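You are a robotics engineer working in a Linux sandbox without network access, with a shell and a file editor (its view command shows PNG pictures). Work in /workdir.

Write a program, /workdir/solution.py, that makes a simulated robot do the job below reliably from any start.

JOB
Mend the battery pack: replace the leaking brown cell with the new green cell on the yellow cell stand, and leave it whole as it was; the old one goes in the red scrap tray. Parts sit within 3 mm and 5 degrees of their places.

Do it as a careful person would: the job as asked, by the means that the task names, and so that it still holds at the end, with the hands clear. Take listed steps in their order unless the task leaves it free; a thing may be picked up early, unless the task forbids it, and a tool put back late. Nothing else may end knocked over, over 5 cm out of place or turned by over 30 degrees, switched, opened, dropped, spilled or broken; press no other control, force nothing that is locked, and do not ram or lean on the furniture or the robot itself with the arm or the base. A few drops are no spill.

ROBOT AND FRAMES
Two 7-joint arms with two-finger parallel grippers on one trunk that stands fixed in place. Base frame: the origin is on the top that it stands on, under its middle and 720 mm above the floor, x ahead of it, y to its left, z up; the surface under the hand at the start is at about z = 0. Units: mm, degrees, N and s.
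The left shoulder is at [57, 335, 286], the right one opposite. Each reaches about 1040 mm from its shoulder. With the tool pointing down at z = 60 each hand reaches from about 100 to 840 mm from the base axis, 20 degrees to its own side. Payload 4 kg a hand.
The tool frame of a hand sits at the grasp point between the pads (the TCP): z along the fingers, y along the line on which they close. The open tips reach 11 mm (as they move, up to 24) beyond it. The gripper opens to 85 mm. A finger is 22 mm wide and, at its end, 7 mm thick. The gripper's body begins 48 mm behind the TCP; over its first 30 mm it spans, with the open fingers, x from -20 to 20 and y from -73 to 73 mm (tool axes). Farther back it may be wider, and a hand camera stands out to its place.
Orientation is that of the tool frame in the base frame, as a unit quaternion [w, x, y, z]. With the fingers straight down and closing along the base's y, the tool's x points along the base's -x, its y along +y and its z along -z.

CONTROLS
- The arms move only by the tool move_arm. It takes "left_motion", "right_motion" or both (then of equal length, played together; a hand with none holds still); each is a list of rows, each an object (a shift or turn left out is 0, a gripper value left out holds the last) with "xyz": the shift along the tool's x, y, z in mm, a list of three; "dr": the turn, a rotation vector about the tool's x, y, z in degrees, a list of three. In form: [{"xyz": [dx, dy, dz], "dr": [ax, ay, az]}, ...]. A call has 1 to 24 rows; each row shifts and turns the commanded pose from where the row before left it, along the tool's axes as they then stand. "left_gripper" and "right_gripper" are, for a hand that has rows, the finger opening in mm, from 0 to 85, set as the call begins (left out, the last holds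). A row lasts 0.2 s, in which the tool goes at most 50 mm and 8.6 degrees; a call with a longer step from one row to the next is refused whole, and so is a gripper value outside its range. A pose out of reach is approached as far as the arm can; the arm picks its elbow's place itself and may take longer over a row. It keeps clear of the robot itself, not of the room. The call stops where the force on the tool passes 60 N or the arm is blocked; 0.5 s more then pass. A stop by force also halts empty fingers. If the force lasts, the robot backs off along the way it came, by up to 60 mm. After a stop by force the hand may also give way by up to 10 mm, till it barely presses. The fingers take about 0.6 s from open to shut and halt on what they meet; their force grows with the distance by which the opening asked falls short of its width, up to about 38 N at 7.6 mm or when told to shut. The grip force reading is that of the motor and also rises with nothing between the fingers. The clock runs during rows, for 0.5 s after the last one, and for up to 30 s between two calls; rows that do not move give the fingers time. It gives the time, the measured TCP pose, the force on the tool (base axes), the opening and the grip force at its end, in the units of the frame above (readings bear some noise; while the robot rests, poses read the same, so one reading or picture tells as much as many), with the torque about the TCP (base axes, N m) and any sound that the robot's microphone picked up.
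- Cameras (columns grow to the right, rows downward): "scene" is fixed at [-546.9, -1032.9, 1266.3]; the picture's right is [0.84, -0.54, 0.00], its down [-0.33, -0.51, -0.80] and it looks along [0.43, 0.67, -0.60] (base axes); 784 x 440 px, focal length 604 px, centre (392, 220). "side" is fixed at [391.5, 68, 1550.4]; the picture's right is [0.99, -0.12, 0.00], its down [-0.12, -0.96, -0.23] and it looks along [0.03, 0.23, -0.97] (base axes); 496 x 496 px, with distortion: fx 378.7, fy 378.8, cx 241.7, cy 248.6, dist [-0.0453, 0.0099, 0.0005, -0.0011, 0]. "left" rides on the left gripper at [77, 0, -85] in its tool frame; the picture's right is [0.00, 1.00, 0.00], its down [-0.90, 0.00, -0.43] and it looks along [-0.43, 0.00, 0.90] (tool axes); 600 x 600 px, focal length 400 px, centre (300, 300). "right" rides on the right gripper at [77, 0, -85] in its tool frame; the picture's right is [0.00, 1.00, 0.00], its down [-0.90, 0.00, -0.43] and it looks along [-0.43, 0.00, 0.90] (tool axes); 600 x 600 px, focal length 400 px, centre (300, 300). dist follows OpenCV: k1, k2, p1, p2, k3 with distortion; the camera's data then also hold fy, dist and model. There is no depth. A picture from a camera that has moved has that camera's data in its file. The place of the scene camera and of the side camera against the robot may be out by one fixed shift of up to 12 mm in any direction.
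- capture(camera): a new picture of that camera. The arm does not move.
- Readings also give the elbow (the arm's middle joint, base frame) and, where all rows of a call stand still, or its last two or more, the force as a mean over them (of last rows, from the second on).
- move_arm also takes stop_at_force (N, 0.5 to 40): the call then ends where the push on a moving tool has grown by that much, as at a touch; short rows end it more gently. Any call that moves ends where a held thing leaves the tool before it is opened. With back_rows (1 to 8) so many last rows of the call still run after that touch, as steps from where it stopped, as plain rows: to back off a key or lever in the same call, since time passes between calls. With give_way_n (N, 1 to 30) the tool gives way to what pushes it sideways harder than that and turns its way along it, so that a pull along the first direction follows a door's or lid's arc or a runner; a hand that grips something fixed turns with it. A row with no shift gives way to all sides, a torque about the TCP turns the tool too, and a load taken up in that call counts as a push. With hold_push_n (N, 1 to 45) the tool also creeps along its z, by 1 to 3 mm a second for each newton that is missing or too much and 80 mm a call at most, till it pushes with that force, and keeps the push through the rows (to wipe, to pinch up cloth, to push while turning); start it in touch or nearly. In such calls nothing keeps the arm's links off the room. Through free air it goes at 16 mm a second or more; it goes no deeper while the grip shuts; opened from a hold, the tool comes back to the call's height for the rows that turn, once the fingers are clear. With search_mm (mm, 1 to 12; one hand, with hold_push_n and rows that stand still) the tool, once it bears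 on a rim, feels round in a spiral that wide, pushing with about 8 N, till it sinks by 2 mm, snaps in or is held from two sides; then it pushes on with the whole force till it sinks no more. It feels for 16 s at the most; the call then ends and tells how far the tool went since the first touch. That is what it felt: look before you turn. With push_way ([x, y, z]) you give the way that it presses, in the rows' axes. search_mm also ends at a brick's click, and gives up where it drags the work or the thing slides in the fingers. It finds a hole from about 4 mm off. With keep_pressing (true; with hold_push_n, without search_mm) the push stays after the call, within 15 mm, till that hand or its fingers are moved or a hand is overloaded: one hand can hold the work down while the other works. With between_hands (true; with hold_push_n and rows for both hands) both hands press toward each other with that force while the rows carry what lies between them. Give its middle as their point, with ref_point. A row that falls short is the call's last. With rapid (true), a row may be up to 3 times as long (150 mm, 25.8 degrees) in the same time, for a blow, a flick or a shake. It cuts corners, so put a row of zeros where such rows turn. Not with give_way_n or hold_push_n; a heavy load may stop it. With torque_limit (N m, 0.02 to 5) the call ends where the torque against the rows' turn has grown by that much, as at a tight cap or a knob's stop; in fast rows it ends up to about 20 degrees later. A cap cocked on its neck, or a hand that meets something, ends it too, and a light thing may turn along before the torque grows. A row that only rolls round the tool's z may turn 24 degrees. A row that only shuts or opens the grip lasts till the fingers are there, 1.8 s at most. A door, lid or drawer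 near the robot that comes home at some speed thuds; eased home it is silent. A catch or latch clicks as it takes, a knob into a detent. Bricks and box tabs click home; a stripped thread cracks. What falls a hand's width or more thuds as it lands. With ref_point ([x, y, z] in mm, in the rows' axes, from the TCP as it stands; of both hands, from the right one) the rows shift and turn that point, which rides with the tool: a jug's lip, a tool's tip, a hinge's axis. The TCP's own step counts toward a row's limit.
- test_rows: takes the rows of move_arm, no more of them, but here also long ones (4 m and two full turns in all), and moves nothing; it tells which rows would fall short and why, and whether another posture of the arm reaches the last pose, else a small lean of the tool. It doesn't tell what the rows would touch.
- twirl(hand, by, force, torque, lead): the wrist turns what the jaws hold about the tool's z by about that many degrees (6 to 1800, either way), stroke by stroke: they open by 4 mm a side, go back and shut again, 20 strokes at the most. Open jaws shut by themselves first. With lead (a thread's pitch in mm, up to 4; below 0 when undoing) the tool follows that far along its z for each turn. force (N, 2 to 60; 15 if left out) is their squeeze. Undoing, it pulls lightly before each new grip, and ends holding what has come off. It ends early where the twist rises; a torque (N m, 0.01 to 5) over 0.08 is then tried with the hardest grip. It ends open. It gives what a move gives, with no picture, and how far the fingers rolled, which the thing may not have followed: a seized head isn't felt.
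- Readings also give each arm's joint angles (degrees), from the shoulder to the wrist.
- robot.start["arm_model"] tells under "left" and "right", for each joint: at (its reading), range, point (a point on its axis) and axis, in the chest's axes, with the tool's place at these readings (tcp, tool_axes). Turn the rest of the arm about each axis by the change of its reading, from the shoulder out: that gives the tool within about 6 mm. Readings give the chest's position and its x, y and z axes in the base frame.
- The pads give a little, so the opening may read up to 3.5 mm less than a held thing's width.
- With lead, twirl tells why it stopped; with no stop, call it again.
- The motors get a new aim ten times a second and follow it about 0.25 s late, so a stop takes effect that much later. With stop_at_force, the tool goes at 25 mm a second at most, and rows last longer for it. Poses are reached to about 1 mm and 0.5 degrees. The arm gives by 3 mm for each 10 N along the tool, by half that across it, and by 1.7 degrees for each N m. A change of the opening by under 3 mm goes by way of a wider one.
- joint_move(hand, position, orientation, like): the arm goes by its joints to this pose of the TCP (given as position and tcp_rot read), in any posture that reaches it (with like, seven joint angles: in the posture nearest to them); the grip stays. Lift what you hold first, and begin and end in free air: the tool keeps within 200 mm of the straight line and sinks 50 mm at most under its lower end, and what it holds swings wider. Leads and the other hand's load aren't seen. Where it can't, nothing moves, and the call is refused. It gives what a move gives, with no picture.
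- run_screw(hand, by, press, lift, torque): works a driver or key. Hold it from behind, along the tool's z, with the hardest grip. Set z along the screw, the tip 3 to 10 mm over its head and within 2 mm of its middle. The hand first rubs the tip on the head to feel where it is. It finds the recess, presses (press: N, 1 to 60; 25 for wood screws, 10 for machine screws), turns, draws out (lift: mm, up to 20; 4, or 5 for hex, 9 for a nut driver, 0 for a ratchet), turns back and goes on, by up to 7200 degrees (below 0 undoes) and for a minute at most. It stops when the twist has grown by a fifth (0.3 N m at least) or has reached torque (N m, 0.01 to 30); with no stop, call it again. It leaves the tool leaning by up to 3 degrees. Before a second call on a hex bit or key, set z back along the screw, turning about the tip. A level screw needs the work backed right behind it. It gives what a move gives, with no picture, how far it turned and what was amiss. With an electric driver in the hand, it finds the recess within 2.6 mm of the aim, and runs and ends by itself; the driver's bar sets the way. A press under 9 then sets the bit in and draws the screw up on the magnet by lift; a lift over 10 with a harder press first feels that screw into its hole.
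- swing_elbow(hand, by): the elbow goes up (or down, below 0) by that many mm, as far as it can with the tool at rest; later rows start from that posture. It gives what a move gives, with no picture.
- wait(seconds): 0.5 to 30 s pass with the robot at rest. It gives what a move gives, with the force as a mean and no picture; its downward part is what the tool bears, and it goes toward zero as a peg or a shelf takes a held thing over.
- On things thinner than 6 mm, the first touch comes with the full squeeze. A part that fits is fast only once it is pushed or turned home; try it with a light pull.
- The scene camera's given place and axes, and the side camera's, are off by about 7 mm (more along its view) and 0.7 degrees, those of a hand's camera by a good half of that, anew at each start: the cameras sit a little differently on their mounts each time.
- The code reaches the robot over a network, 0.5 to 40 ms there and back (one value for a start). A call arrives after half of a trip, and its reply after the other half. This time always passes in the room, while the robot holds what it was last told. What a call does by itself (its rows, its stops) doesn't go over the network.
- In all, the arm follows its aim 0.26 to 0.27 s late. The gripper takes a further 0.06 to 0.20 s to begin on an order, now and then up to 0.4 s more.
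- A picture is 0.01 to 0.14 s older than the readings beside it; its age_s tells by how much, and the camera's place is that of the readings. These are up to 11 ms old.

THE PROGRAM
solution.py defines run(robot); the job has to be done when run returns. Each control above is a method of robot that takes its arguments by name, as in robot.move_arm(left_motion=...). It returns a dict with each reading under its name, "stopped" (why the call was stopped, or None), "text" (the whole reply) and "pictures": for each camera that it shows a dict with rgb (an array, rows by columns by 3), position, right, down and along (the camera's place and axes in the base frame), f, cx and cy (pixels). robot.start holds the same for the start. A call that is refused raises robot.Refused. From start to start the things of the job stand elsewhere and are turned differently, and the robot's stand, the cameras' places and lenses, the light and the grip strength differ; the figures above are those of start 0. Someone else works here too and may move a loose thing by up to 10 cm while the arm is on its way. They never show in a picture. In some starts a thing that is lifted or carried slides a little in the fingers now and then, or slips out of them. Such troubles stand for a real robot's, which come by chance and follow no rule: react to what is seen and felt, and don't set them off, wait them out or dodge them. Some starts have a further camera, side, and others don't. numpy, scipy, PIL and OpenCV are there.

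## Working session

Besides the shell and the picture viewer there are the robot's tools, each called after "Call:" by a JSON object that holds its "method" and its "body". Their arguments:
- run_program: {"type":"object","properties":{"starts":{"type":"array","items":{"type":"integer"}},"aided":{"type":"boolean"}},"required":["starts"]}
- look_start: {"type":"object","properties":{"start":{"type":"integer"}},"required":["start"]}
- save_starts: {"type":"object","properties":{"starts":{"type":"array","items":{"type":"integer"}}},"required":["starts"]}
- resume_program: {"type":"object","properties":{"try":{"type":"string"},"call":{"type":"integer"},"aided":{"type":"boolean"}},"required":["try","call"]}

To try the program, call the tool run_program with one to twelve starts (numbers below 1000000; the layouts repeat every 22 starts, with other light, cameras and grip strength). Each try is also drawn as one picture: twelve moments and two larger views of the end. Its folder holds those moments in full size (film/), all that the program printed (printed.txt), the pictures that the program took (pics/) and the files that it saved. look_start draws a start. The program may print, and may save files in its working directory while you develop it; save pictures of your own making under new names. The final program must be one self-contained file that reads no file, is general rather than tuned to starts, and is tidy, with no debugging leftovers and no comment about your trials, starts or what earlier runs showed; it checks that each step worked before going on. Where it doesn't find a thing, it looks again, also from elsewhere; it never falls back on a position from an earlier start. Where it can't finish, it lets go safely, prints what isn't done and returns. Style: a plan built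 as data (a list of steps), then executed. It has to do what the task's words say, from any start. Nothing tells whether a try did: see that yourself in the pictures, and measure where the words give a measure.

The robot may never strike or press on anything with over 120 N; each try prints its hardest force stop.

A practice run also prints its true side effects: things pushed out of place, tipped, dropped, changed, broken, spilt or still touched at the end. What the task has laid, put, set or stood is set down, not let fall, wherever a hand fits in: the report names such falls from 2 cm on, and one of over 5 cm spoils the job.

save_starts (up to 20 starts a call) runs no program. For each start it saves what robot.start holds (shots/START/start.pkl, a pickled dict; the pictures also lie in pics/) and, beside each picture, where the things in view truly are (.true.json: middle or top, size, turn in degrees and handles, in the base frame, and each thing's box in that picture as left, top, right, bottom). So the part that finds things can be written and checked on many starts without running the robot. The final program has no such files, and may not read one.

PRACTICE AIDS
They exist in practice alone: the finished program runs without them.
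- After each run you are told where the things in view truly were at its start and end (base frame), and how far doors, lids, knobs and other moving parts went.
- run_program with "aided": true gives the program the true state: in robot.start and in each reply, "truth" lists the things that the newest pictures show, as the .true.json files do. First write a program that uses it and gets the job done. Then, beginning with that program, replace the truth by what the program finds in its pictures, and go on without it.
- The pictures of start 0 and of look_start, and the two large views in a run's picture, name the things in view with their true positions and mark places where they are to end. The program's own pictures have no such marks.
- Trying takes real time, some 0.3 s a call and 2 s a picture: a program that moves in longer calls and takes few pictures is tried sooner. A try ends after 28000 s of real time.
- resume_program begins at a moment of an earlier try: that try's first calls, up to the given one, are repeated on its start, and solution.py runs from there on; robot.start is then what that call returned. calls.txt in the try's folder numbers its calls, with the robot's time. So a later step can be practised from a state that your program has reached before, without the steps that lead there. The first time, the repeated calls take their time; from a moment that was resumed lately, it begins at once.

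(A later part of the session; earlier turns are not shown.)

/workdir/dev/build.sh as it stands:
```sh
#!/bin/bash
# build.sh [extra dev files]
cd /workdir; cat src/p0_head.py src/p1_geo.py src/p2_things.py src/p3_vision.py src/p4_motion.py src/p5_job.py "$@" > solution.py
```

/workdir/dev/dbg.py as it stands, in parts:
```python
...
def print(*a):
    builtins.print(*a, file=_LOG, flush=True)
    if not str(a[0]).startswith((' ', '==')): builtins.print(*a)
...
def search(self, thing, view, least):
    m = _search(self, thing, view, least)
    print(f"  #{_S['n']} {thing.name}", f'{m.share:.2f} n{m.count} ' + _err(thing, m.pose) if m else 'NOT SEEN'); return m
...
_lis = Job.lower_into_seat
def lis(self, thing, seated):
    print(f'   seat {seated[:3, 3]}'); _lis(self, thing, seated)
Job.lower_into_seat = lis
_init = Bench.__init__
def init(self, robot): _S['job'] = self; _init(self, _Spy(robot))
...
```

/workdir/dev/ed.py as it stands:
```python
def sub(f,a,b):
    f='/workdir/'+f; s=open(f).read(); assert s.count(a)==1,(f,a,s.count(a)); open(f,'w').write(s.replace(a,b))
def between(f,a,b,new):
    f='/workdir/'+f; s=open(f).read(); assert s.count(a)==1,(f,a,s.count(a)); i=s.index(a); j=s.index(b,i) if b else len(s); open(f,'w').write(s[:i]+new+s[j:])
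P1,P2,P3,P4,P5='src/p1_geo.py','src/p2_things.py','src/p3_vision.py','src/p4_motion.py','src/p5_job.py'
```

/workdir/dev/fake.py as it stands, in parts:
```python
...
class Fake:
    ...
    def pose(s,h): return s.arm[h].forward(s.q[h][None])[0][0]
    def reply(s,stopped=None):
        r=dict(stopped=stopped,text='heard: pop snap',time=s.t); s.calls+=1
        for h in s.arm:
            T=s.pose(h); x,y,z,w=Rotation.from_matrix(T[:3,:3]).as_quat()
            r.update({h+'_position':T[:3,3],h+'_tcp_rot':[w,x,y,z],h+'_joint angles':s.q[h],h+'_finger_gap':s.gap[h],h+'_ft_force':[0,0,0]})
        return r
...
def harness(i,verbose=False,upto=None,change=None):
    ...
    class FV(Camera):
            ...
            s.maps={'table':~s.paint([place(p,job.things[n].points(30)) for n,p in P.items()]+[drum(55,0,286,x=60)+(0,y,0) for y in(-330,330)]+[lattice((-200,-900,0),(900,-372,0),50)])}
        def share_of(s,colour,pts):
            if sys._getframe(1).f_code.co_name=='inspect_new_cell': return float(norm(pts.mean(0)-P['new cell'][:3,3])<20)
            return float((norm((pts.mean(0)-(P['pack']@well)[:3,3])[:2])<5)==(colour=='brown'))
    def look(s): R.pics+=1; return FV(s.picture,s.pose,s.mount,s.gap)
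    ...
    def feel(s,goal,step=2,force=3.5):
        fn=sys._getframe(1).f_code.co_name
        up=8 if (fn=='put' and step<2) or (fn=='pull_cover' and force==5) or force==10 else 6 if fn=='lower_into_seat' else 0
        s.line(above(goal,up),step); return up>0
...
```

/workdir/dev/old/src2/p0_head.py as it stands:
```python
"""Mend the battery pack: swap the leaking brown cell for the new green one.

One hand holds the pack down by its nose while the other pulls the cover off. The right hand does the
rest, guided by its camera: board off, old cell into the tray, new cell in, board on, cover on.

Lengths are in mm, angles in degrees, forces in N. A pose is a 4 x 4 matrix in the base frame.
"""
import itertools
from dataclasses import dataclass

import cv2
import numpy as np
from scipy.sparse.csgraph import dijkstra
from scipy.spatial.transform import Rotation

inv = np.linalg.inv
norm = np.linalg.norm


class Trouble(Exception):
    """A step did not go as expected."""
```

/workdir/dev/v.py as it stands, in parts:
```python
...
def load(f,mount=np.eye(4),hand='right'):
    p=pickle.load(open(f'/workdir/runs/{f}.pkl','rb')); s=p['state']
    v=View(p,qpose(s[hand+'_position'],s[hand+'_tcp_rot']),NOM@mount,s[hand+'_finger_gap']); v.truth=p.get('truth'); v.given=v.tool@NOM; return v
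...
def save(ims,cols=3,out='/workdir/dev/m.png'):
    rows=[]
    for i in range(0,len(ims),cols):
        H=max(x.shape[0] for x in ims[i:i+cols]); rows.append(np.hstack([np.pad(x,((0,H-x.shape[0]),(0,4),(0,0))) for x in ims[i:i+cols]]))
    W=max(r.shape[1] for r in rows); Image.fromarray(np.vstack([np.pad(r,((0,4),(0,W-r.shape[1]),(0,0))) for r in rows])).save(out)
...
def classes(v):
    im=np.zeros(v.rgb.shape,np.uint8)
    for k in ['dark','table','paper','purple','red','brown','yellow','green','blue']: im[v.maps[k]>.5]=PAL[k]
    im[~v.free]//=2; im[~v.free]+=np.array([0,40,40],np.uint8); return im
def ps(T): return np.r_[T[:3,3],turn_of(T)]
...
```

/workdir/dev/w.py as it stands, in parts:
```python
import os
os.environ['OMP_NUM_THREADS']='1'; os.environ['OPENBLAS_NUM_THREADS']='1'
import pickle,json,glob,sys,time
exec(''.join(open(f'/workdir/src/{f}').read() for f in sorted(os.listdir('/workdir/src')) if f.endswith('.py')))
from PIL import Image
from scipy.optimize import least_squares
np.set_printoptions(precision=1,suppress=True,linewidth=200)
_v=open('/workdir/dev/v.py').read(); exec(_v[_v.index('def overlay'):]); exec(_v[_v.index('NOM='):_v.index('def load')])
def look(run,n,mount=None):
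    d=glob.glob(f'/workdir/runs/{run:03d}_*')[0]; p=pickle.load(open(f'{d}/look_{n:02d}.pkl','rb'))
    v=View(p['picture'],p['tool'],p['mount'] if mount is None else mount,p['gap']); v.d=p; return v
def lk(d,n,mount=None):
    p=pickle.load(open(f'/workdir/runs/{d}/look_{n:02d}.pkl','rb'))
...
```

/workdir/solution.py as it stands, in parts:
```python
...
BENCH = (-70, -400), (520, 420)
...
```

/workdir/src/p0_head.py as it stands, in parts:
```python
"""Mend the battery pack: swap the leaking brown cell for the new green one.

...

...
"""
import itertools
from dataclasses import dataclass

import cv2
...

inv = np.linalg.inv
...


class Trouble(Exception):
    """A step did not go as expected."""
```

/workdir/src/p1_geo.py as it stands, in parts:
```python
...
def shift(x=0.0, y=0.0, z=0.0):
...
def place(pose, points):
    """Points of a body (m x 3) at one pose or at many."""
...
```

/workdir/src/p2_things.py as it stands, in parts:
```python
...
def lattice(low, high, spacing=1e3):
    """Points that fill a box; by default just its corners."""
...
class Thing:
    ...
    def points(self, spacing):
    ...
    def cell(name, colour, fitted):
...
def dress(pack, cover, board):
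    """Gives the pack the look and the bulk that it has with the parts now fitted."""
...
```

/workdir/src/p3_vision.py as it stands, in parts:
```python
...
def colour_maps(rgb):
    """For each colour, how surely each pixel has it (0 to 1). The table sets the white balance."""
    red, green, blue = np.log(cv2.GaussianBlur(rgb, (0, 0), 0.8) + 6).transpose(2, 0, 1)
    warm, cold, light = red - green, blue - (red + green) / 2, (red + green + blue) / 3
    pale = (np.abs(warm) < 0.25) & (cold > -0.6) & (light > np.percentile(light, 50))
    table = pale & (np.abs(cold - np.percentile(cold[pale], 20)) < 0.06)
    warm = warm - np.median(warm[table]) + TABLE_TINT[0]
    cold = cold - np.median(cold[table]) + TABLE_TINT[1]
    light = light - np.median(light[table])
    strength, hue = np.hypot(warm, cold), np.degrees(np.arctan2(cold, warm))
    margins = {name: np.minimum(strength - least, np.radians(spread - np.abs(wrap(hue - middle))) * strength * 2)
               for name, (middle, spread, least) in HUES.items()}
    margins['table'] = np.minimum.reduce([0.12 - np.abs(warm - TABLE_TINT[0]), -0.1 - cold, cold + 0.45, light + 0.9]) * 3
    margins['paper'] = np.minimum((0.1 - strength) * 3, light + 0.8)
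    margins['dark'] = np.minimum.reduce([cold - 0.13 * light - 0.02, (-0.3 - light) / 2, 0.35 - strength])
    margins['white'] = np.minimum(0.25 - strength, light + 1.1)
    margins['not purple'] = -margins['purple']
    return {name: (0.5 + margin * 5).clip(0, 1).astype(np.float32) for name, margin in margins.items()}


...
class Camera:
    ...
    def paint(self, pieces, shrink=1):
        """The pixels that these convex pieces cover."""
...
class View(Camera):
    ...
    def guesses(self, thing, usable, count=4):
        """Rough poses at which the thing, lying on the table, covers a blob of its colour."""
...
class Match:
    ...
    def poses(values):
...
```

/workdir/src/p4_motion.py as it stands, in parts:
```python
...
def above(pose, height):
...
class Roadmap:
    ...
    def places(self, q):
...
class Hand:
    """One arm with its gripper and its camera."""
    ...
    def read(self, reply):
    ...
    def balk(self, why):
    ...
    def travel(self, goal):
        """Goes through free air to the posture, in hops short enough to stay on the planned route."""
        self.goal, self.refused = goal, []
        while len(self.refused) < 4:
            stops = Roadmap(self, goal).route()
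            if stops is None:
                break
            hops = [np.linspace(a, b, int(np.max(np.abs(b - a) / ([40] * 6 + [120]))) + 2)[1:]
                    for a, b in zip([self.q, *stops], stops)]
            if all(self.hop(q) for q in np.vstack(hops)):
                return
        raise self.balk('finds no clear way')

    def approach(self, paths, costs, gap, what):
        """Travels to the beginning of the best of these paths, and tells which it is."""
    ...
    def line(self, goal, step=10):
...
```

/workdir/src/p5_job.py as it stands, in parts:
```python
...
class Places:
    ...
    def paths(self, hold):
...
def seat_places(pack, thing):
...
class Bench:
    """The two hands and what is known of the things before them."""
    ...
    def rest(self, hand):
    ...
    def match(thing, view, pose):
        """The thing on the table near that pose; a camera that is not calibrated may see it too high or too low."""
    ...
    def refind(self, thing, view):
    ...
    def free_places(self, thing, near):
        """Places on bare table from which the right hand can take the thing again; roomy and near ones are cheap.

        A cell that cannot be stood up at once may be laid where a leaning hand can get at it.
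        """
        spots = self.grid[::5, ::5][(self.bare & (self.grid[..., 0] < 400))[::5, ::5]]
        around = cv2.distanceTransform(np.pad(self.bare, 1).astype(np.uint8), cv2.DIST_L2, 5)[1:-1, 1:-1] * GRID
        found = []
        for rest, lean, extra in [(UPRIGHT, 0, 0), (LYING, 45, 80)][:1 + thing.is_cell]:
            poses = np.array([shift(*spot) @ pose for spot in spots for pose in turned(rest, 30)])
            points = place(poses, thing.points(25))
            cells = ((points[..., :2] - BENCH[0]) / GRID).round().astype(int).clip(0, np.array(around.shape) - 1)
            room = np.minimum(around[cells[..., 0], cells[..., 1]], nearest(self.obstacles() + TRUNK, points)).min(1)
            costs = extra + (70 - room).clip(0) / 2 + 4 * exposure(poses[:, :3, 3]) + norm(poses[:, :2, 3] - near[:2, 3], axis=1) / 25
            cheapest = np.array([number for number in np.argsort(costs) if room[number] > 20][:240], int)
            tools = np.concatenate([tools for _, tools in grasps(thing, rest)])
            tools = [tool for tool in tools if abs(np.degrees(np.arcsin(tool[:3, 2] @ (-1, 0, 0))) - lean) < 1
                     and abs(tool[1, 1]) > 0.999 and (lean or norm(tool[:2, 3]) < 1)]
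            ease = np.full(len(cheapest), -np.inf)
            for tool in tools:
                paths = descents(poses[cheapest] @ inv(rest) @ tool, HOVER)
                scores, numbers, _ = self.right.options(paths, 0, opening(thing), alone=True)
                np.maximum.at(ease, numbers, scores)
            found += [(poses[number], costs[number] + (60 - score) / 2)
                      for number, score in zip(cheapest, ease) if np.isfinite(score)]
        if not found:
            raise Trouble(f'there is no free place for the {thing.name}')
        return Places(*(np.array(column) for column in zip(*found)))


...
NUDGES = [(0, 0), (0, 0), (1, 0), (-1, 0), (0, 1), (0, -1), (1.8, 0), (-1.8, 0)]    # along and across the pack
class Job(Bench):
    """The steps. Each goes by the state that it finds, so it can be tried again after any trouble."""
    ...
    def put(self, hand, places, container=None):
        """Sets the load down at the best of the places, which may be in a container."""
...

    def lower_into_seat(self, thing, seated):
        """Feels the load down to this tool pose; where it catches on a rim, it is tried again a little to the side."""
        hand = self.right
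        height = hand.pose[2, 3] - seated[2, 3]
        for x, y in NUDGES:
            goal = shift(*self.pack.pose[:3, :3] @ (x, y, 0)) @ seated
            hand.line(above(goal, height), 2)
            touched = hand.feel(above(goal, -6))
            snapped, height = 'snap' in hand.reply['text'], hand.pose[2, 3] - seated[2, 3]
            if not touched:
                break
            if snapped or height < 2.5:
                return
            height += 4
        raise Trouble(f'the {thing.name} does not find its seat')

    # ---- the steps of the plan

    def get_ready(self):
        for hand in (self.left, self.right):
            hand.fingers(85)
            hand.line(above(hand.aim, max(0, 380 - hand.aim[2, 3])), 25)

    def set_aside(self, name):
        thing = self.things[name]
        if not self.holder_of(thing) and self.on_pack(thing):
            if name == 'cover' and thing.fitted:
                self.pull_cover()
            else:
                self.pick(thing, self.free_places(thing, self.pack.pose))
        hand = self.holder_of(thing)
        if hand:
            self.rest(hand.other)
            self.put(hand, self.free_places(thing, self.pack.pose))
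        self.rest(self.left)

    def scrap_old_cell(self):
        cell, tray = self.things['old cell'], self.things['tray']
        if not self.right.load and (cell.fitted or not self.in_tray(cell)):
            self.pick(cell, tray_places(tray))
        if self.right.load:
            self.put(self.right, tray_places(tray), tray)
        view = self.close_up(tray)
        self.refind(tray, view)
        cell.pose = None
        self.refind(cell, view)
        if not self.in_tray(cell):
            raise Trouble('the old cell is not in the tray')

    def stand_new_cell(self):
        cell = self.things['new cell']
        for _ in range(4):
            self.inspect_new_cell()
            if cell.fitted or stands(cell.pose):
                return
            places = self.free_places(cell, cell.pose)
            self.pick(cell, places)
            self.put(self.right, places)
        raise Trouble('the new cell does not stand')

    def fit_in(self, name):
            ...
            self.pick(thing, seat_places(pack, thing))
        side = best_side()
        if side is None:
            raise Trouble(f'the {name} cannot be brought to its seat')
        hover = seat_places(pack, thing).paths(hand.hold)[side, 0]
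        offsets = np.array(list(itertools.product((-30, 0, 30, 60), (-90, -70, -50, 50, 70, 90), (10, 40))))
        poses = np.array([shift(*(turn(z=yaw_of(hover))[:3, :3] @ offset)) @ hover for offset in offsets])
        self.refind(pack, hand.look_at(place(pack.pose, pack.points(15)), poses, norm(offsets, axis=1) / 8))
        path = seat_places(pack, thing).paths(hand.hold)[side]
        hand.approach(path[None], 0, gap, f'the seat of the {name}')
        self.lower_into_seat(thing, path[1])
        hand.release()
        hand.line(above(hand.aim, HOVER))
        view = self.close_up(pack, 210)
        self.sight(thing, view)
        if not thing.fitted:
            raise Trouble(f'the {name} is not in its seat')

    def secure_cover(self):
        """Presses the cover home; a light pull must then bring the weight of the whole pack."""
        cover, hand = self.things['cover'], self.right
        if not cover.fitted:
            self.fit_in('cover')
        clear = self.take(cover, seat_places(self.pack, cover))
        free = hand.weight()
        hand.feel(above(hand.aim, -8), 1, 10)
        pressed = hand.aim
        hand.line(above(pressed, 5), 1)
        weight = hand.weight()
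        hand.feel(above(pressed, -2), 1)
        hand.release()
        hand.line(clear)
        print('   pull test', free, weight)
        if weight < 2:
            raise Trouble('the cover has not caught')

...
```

View /workdir/dev/m.png

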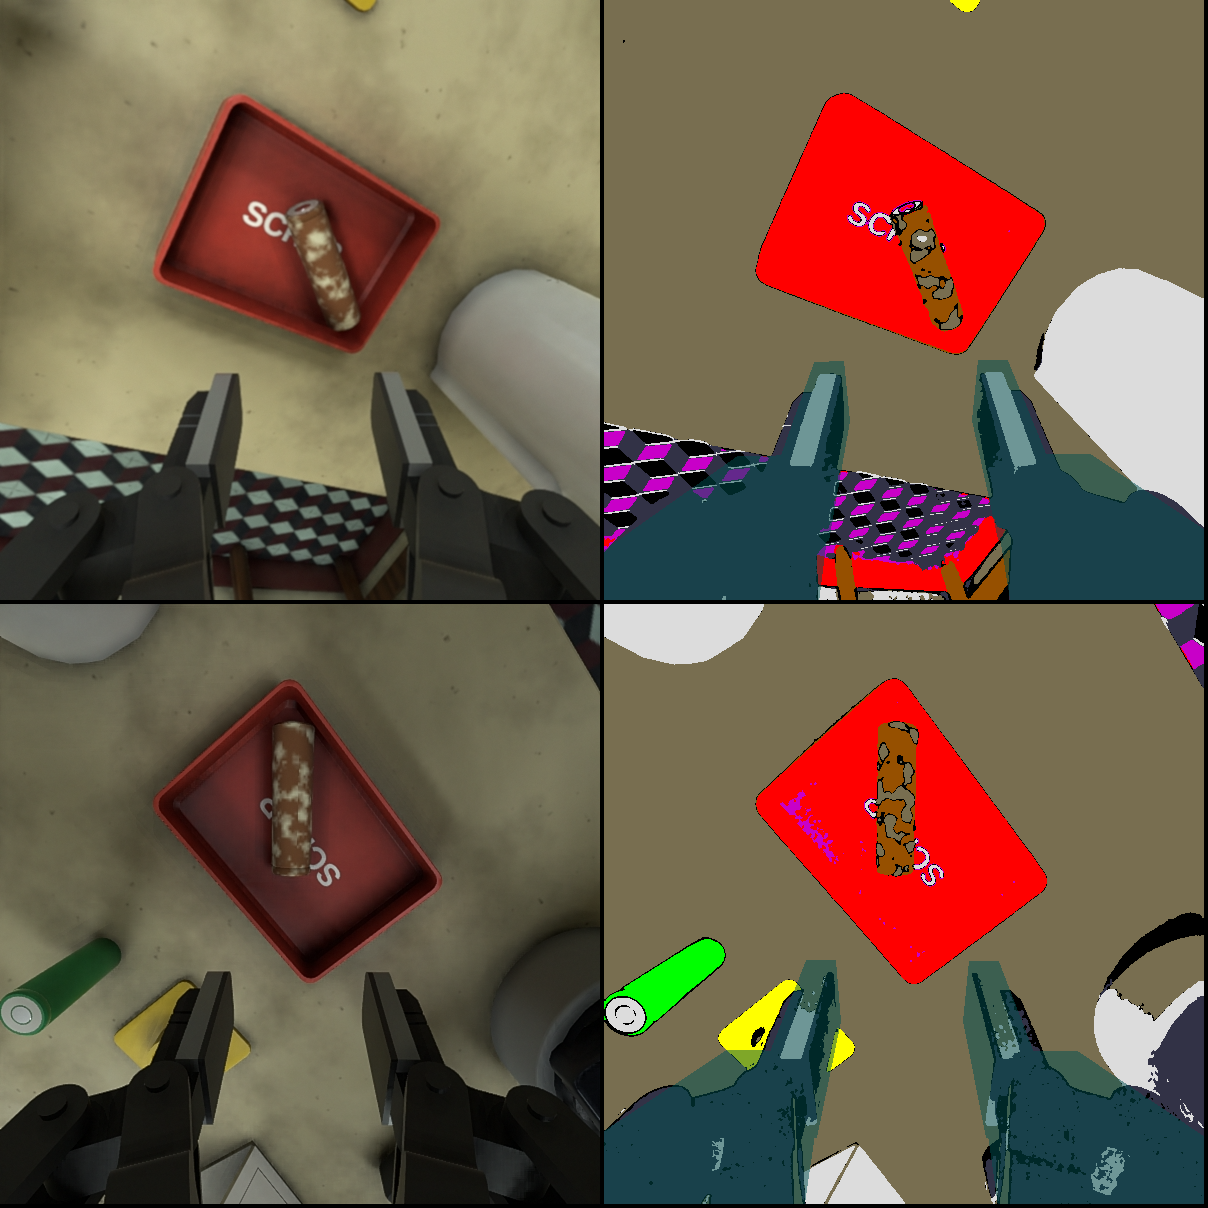

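```bash
cd /workdir && cat >> dev/w.py <<'E'
class NoRobot:
    def __init__(s,i=0): s.start=pickle.load(open(f'/workdir/shots/{i}/start.pkl','rb'))
def state(v):
    j=Job(NoRobot()); d=v.d
    for k,t in list(j.things.items()):
        if k not in d['poses']: del j.things[k]; continue
        t.fitted=d['fitted'][k]; t.pose=d['poses'][k]; t.last_pose=d['last'][k]
    j.things['old cell'].seat=j.things['new cell'].seat=d['seat']; dress(j.pack,j.things['cover'],j.things['board']); return j
E
cat > dev/t.py <<'E'
exec(open('/workdir/dev/w.py').read())
v=lk('023_start36',17); j=state(v); c=j.things['old cell']; c.pose=None
for B in (np.array([(-70,-400),(520,420)]),BENCH):
    us=v.free&v.paint([lattice((*B[0],0),(*B[1],0),30)])&~v.paint([place(j.pack.pose,j.pack.points(20))])
    g=v.guesses(c,us); print([ps(p) for p in g],[j.match(c,v,p).share for p in g])
im=classes(v); im[~us]//=3; save([im])
E
python dev/t.py
```

```text
[array([  40.1, -219.7,    9. ,  -46.7,   80.9,   46.7]), array([  69.4, -164.4,    9. ,   88. ,   55. ,  -88. ]), array([  50.5, -225. ,    9. ,  -58.1,   75.7,   58.1]), array([  67.3, -161.8,    9. ,   80.2,   61.5,  -80.2])] [np.float64(0.2032520325203252), np.float64(0.16260162601626016), np.float64(0.13821138211382114), np.float64(0.14634146341463414)]
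[array([  40.1, -219.7,    9. ,  -46.7,   80.9,   46.7]), array([  69.4, -164.4,    9. ,   88. ,   55. ,  -88. ]), array([  50.5, -225. ,    9. ,  -58.1,   75.7,   58.1]), array([  67.3, -161.8,    9. ,   80.2,   61.5,  -80.2])] [np.float64(0.2032520325203252), np.float64(0.16260162601626016), np.float64(0.13821138211382114), np.float64(0.14634146341463414)]
```

View /workdir/dev/m.png

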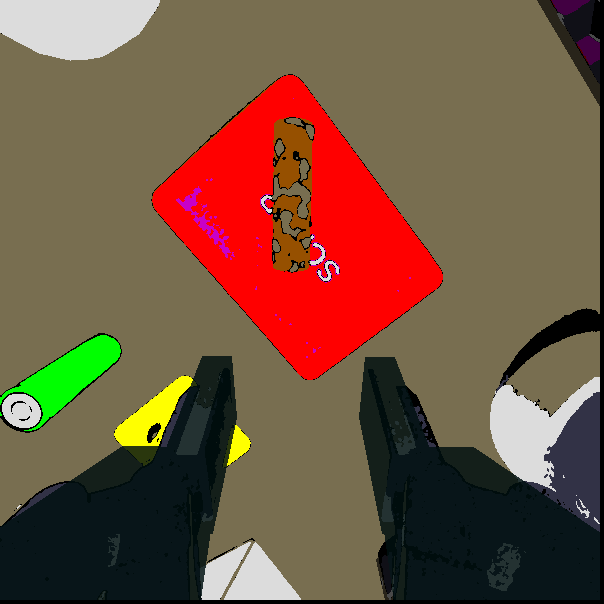

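```bash
cd /workdir && cat > dev/t.py <<'E'
exec(open('/workdir/dev/ed.py').read())
sub(P3,"""    return {name: (0.5 + margin * 5).clip(0, 1).astype(np.float32) for name, margin in margins.items()}
""","""    maps = {name: (0.5 + margin * 5).clip(0, 1).astype(np.float32) for name, margin in margins.items()}
    for change, size in ((cv2.MORPH_OPEN, 3), (cv2.MORPH_CLOSE, 15)):   # fringes of red go, the crust is filled in
        maps['brown'] = cv2.morphologyEx(maps['brown'], change, cv2.getStructuringElement(cv2.MORPH_ELLIPSE, (size, size)))
    return maps
""")
between(P5,"        cell.pose = None\n        self.refind(cell, view)","    def stand_new_cell","""        if view.share_of('brown', place(tray.pose, lattice((-48, -33, 12), (48, 33, 12), 2))) < 0.03:
            cell.pose = None
            raise Trouble('the old cell is not in the tray')

""")
between(P5,"    def lower_into_seat","    # ---- the steps",'''    def lower_into_seat(self, thing, seat):
        """Feels the load down to this pose; where it catches on a rim, it is tried again a little to the side."""
        hand, lift = self.right, 0

        def height():
            return (hand.pose @ hand.hold - seat)[2, 3]

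        for x, y in NUDGES:
            goal = shift(*self.pack.pose[:3, :3] @ (x, y, 0)) @ seat @ inv(hand.hold)
            hand.line(above(goal, height() + lift), 2)
            if not hand.feel(above(goal, -6)):
                break
            if 'snap' in hand.reply['text'] or abs(height()) < 2.5:
                return
            hand.look()
            if abs(height()) < 2.5:
                return
            lift = 4
        raise Trouble(f'the {thing.name} does not find its seat')

''')
sub(P5,"""        path = seat_places(pack, thing).paths(hand.hold)[side]
        hand.approach(path[None], 0, gap, f'the seat of the {name}')
        self.lower_into_seat(thing, path[1])
""","""        places = seat_places(pack, thing)
        hand.approach(places.paths(hand.hold)[[side]], 0, gap, f'the seat of the {name}')
        self.lower_into_seat(thing, places.poses[side])
""")
sub(P5,"""            self.rest(hand.other)
            self.put(""","""            with contextlib.suppress(NoWay):
                self.rest(hand.other)
            self.put(""")
sub(P5,"""            self.put(hand, self.free_places(thing, self.pack.pose))
        self.rest(self.left)""","""            self.put(hand, self.free_places(thing, self.pack.pose))
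        self.rest(self.left)""")
sub(P4,"""        raise self.balk('finds no clear way')""","""        raise NoWay(f'the {self.side} arm finds no clear way')""")
sub('src/p0_head.py','''    """A step did not go as expected."""
''','''    """A step did not go as expected."""


class NoWay(Trouble):
    """An arm is hemmed in."""
''')
sub('src/p0_head.py',"import itertools","import contextlib\nimport itertools")
sub(P5,"        free = hand.weight()\n","")
sub(P5,"        print('   pull test', free, weight)\n","")
sub('dev/dbg.py',"""def lis(self, thing, seated):
    print(f'   seat {seated[:3, 3]}'); _lis(self, thing, seated)""","""def lis(self, thing, seat):
    print(f'   seat {(seat @ inv(self.right.hold))[:3, 3]}'); _lis(self, thing, seat)""")
sub('dev/dbg.py',"_init = Bench.__init__","""_w = Hand.weight
def weight(self):
    w = _w(self); print('   weight', w); return w
Hand.weight = weight
_init = Bench.__init__""")
E
python dev/t.py; dev/build.sh dev/dbg.py; python dev/fake.py 0 1 2 3 5 6 7 8 9 > dev/f1.txt 2>&1 & python dev/fake.py 11 13 14 15 17 18 19 20 21 > dev/f2.txt 2>&1; wait; cat dev/f1.txt dev/f2.txt
```

```text
0 cpu13 sim227 c107 p27 hold56 l^cover:0 v315,-200l0t0h93 r^board:0 v215,275l0t0h117 r^old:13 v36,-207l49t62h120 !!put the leaking cell in the scrap tray: the old cell is not in the tray !!put the leaking cell in the scrap tray: the old cell is not in the tray !!put the leaking cell in the scrap tray: the old cell is not in the tray !!put the leaking cell in the scrap tray: the old cell is not in the tray !!put the leaking cell in the scrap tray: the old cell is not in the tray !!put the leaking cell in the scrap tray: the old cell is not in the tray FAILED
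1 cpu14 sim234 c106 p27 hold56 l^cover:0 v315,-250l0t0h96 r^board:0 v90,175l0t0h114 r^old:25 v36,-198l37t62h105 !!put the leaking cell in the scrap tray: the old cell is not in the tray !!put the leaking cell in the scrap tray: the old cell is not in the tray !!put the leaking cell in the scrap tray: the old cell is not in the tray !!put the leaking cell in the scrap tray: the old cell is not in the tray !!put the leaking cell in the scrap tray: the old cell is not in the tray !!put the leaking cell in the scrap tray: the old cell is not in the tray FAILED
2 cpu14 sim253 c116 p27 hold32 l^cover:12 v390,-225l12t0h98 r^board:0 v240,275l0t0h114 r^old:13 v36,-198l49t62h109 !!put the leaking cell in the scrap tray: the old cell is not in the tray !!put the leaking cell in the scrap tray: the old cell is not in the tray !!put the leaking cell in the scrap tray: the old cell is not in the tray !!put the leaking cell in the scrap tray: the old cell is not in the tray !!put the leaking cell in the scrap tray: the old cell is not in the tray !!put the leaking cell in the scrap tray: the old cell is not in the tray FAILED
3 cpu14 sim228 c113 p27 hold32 l^cover:24 v340,-225l24t0h95 r^board:0 v65,125l0t0h114 r^old:13 v36,-198l49t62h105 !!put the leaking cell in the scrap tray: the old cell is not in the tray !!put the leaking cell in the scrap tray: the old cell is not in the tray !!put the leaking cell in the scrap tray: the old cell is not in the tray !!put the leaking cell in the scrap tray: the old cell is not in the tray !!put the leaking cell in the scrap tray: the old cell is not in the tray !!put the leaking cell in the scrap tray: the old cell is not in the tray FAILED
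5 cpu13 sim232 c107 p27 hold44 l^cover:0 v315,-200l0t0h94 r^board:12 v240,25l12t0h114 r^old:25 v36,-198l37t62h106 !!put the leaking cell in the scrap tray: the old cell is not in the tray !!put the leaking cell in the scrap tray: the old cell is not in the tray !!put the leaking cell in the scrap tray: the old cell is not in the tray !!put the leaking cell in the scrap tray: the old cell is not in the tray !!put the leaking cell in the scrap tray: the old cell is not in the tray !!put the leaking cell in the scrap tray: the old cell is not in the tray FAILED
6 cpu16 sim233 c105 p27 hold56 l^cover:36 v265,325l36t0h102 r^board:0 v340,-250l0t0h126 r^old:25 v132,34l37t62h104 !!put the leaking cell in the scrap tray: the old cell is not in the tray !!put the leaking cell in the scrap tray: the old cell is not in the tray !!put the leaking cell in the scrap tray: the old cell is not in the tray !!put the leaking cell in the scrap tray: the old cell is not in the tray !!put the leaking cell in the scrap tray: the old cell is not in the tray !!put the leaking cell in the scrap tray: the old cell is not in the tray FAILED
7 cpu15 sim231 c109 p27 hold44 l^cover:12 v365,-125l12t0h94 r^board:0 v90,125l0t0h114 r^old:13 v36,-198l49t62h106 !!put the leaking cell in the scrap tray: the old cell is not in the tray !!put the leaking cell in the scrap tray: the old cell is not in the tray !!put the leaking cell in the scrap tray: the old cell is not in the tray !!put the leaking cell in the scrap tray: the old cell is not in the tray !!put the leaking cell in the scrap tray: the old cell is not in the tray !!put the leaking cell in the scrap tray: the old cell is not in the tray FAILED
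8 cpu12 sim249 c112 p27 hold32 l^cover:0 v315,-250l0t0h104 r^board:0 v215,225l0t0h114 r^old:13 v36,-198l49t62h104 !!put the leaking cell in the scrap tray: the old cell is not in the tray !!put the leaking cell in the scrap tray: the old cell is not in the tray !!put the leaking cell in the scrap tray: the old cell is not in the tray !!put the leaking cell in the scrap tray: the old cell is not in the tray !!put the leaking cell in the scrap tray: the old cell is not in the tray !!put the leaking cell in the scrap tray: the old cell is not in the tray FAILED
9 cpu11 sim246 c111 p27 hold32 l^cover:12 v315,-250l12t0h101 r^board:0 v140,75l0t0h114 r^old:13 v36,-198l49t62h109 !!put the leaking cell in the scrap tray: the old cell is not in the tray !!put the leaking cell in the scrap tray: the old cell is not in the tray !!put the leaking cell in the scrap tray: the old cell is not in the tray !!put the leaking cell in the scrap tray: the old cell is not in the tray !!put the leaking cell in the scrap tray: the old cell is not in the tray !!put the leaking cell in the scrap tray: the old cell is not in the tray FAILED
11 cpu12 sim241 c108 p27 hold44 l^cover:0 v315,-250l0t0h94 r^board:0 v265,-125l0t0h114 r^old:13 v36,-198l49t62h116 !!put the leaking cell in the scrap tray: the old cell is not in the tray !!put the leaking cell in the scrap tray: the old cell is not in the tray !!put the leaking cell in the scrap tray: the old cell is not in the tray !!put the leaking cell in the scrap tray: the old cell is not in the tray !!put the leaking cell in the scrap tray: the old cell is not in the tray !!put the leaking cell in the scrap tray: the old cell is not in the tray FAILED
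13 cpu16 sim234 c107 p27 hold56 l^cover:0 v315,-225l0t0h102 r^board:0 v115,175l0t0h114 r^old:13 v36,-198l49t62h109 !!put the leaking cell in the scrap tray: the old cell is not in the tray !!put the leaking cell in the scrap tray: the old cell is not in the tray !!put the leaking cell in the scrap tray: the old cell is not in the tray !!put the leaking cell in the scrap tray: the old cell is not in the tray !!put the leaking cell in the scrap tray: the old cell is not in the tray !!put the leaking cell in the scrap tray: the old cell is not in the tray FAILED
14 cpu14 sim241 c113 p27 hold44 l^cover:12 v365,-175l12t0h114 r^board:0 v340,-275l0t0h169 r^old:13 v36,-198l49t62h124 !!put the leaking cell in the scrap tray: the old cell is not in the tray !!put the leaking cell in the scrap tray: the old cell is not in the tray !!put the leaking cell in the scrap tray: the old cell is not in the tray !!put the leaking cell in the scrap tray: the old cell is not in the tray !!put the leaking cell in the scrap tray: the old cell is not in the tray !!put the leaking cell in the scrap tray: the old cell is not in the tray FAILED
15 cpu15 sim245 c112 p27 hold32 l^cover:24 v340,-225l24t0h98 r^board:0 v65,150l0t0h114 r^old:13 v36,-198l49t62h109 !!put the leaking cell in the scrap tray: the old cell is not in the tray !!put the leaking cell in the scrap tray: the old cell is not in the tray !!put the leaking cell in the scrap tray: the old cell is not in the tray !!put the leaking cell in the scrap tray: the old cell is not in the tray !!put the leaking cell in the scrap tray: the old cell is not in the tray !!put the leaking cell in the scrap tray: the old cell is not in the tray FAILED
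17 cpu12 sim250 c122 p27 hold44 l^cover:24 v365,-200l24t0h103 r^board:0 v340,-300l0t0h115 r^old:13 v36,-198l49t62h110 !!put the leaking cell in the scrap tray: the old cell is not in the tray !!put the leaking cell in the scrap tray: the old cell is not in the tray !!put the leaking cell in the scrap tray: the old cell is not in the tray !!put the leaking cell in the scrap tray: the old cell is not in the tray !!put the leaking cell in the scrap tray: the old cell is not in the tray !!put the leaking cell in the scrap tray: the old cell is not in the tray FAILED
18 cpu12 sim253 c113 p27 hold44 l^cover:0 v365,-200l0t0h92 r^board:0 v165,200l0t0h114 r^old:0 v36,-198l62t62h107 !!put the leaking cell in the scrap tray: the old cell is not in the tray !!put the leaking cell in the scrap tray: the old cell is not in the tray !!put the leaking cell in the scrap tray: the old cell is not in the tray !!put the leaking cell in the scrap tray: the old cell is not in the tray !!put the leaking cell in the scrap tray: the old cell is not in the tray !!put the leaking cell in the scrap tray: the old cell is not in the tray FAILED
19 cpu13 sim251 c112 p27 hold44 l^cover:0 v340,-225l0t0h102 r^board:0 v65,175l0t0h114 r^old:13 v36,-198l49t62h108 !!put the leaking cell in the scrap tray: the old cell is not in the tray !!put the leaking cell in the scrap tray: the old cell is not in the tray !!put the leaking cell in the scrap tray: the old cell is not in the tray !!put the leaking cell in the scrap tray: the old cell is not in the tray !!put the leaking cell in the scrap tray: the old cell is not in the tray !!put the leaking cell in the scrap tray: the old cell is not in the tray FAILED
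20 cpu11 sim229 c112 p27 hold44 l^cover:12 v315,-250l12t0h100 r^board:0 v240,100l0t0h114 r^old:13 v36,-198l49t62h103 !!put the leaking cell in the scrap tray: the old cell is not in the tray !!put the leaking cell in the scrap tray: the old cell is not in the tray !!put the leaking cell in the scrap tray: the old cell is not in the tray !!put the leaking cell in the scrap tray: the old cell is not in the tray !!put the leaking cell in the scrap tray: the old cell is not in the tray !!put the leaking cell in the scrap tray: the old cell is not in the tray FAILED
21 cpu12 sim244 c120 p27 hold32 l^cover:12 v365,-150l12t0h119 r^board:0 v340,-275l0t0h115 r^old:13 v36,-198l49t62h127 !!put the leaking cell in the scrap tray: the old cell is not in the tray !!put the leaking cell in the scrap tray: the old cell is not in the tray !!put the leaking cell in the scrap tray: the old cell is not in the tray !!put the leaking cell in the scrap tray: the old cell is not in the tray !!put the leaking cell in the scrap tray: the old cell is not in the tray !!put the leaking cell in the scrap tray: the old cell is not in the tray FAILED
```

```bash
cd /workdir && cat > dev/t.py <<'E'
exec(open('/workdir/dev/ed.py').read())
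sub('dev/fake.py',"        def share_of(s,colour,pts):\n","        def share_of(s,colour,pts):\n            if sys._getframe(1).f_code.co_name=='scrap_old_cell': return .1\n")
sub(P5,"costs = extra + (70 - room).clip(0) / 2 +","costs = extra + (min(70, 30 + points[..., 2].max()) - room).clip(0) / 2\n            costs +=")
E
python dev/t.py; dev/build.sh dev/dbg.py; python dev/fake.py 2 6 14 | cut -c1-330 > dev/f1.txt 2>&1 & python dev/fake.py 17 21 12 | cut -c1-330 > dev/f2.txt 2>&1; wait; cat dev/f1.txt dev/f2.txt
cat > dev/sum.py <<'E'
import sys,glob,re
for d in sorted(glob.glob(f'/workdir/runs/{sys.argv[1]}_*')):
    L=open(d+'/log.txt').read().split('\n'); out=[]; n=None
    for l in L:
        if l.startswith('== '): step=l
        if l.startswith('   seat'): n=[]; z=float(l.strip('] ').split()[-1]); out.append(n)
        elif n is not None and 'touch' in l and l.startswith('   t'): n.append(round(float(l.split(']')[0].split()[-1])-z))
        elif l.startswith('== '): n=None
    lows=[' '.join(l.split()[:5]) for l in L if re.search(r' 0\.[0-5]\d n\d',l) or 'NOT SEEN' in l]
    slides=[l.split('held ')[1].split(']')[0] for l in L if 'held' in l and ' d [' in l and max(abs(float(x)) for x in l.split(' d [')[1].split(']')[0].split()[:3])>4]
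    print(d.split('/')[-1],out,'| low',lows,'| slid',slides,'|',[l.strip()[:110] for l in L if 'REFUSED' in l or 'left the tool' in l])
E
```

```text
2 cpu18 sim339 c168 p31 hold32 l^cover:12 v390,-225l12t0h98 r^board:0 v215,250l0t0h114 r^old:13 v36,-198l49t62h109 r^new:45 v140,-25l45t0h62 r^new:0 v175,109l0t0h102 r^board:0 v159,125l0t0h102 r^cover:0 v159,125l0t0h102 r^cover:0 v159,125l0t0h0
6 cpu18 sim284 c143 p28 hold56 l^cover:36 v265,325l36t0h102 r^board:0 v265,150l0t0h114 r^old:25 v132,34l37t62h105 r^new:13 v117,194l13t0h102 r^board:0 v95,202l0t0h102 r^cover:0 v95,202l0t0h112 r^cover:0 v95,202l0t0h0
14 cpu17 sim313 c160 p28 hold44 l^cover:12 v365,-175l12t0h114 r^board:0 v340,-275l0t0h169 r^old:13 v36,-198l49t62h124 r^new:13 v113,89l13t0h115 r^board:0 v108,111l0t0h133 r^cover:0 v108,111l0t0h247 r^cover:0 v108,111l0t0h0
17 cpu14 sim310 c156 p28 hold44 l^cover:24 v365,-200l24t0h103 r^board:0 v40,175l0t0h128 r^old:13 v36,-198l49t62h110 r^new:0 v125,152l0t0h102 r^board:0 v132,174l0t0h111 r^cover:12 v132,174l12t0h109 r^cover:0 v132,174l0t0h0
21 cpu16 sim279 c153 p28 hold32 l^cover:12 v365,-150l12t0h119 r^board:0 v65,150l0t0h114 r^old:13 v36,-198l49t62h110 r^new:13 v196,166l13t0h104 r^board:0 v198,189l0t0h114 r^cover:0 v198,189l0t0h176 r^cover:0 v198,189l0t0h0
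12 cpu20 sim351 c187 p34 hold32 l^cover:12 v315,-200l12t0h96 r^board:0 v40,150l0t0h114 r^old:13 v36,-198l49t62h101 r^new:20 v381,-272l20t90h90 r^new:45 v315,-275l45t0h45 r^new:0 v152,105l0t0h104 r^board:0 v145,127l0t0h102 r^cover:0 v145,127l0t0h113 r^cover:0 v145,127l0t0h0
```

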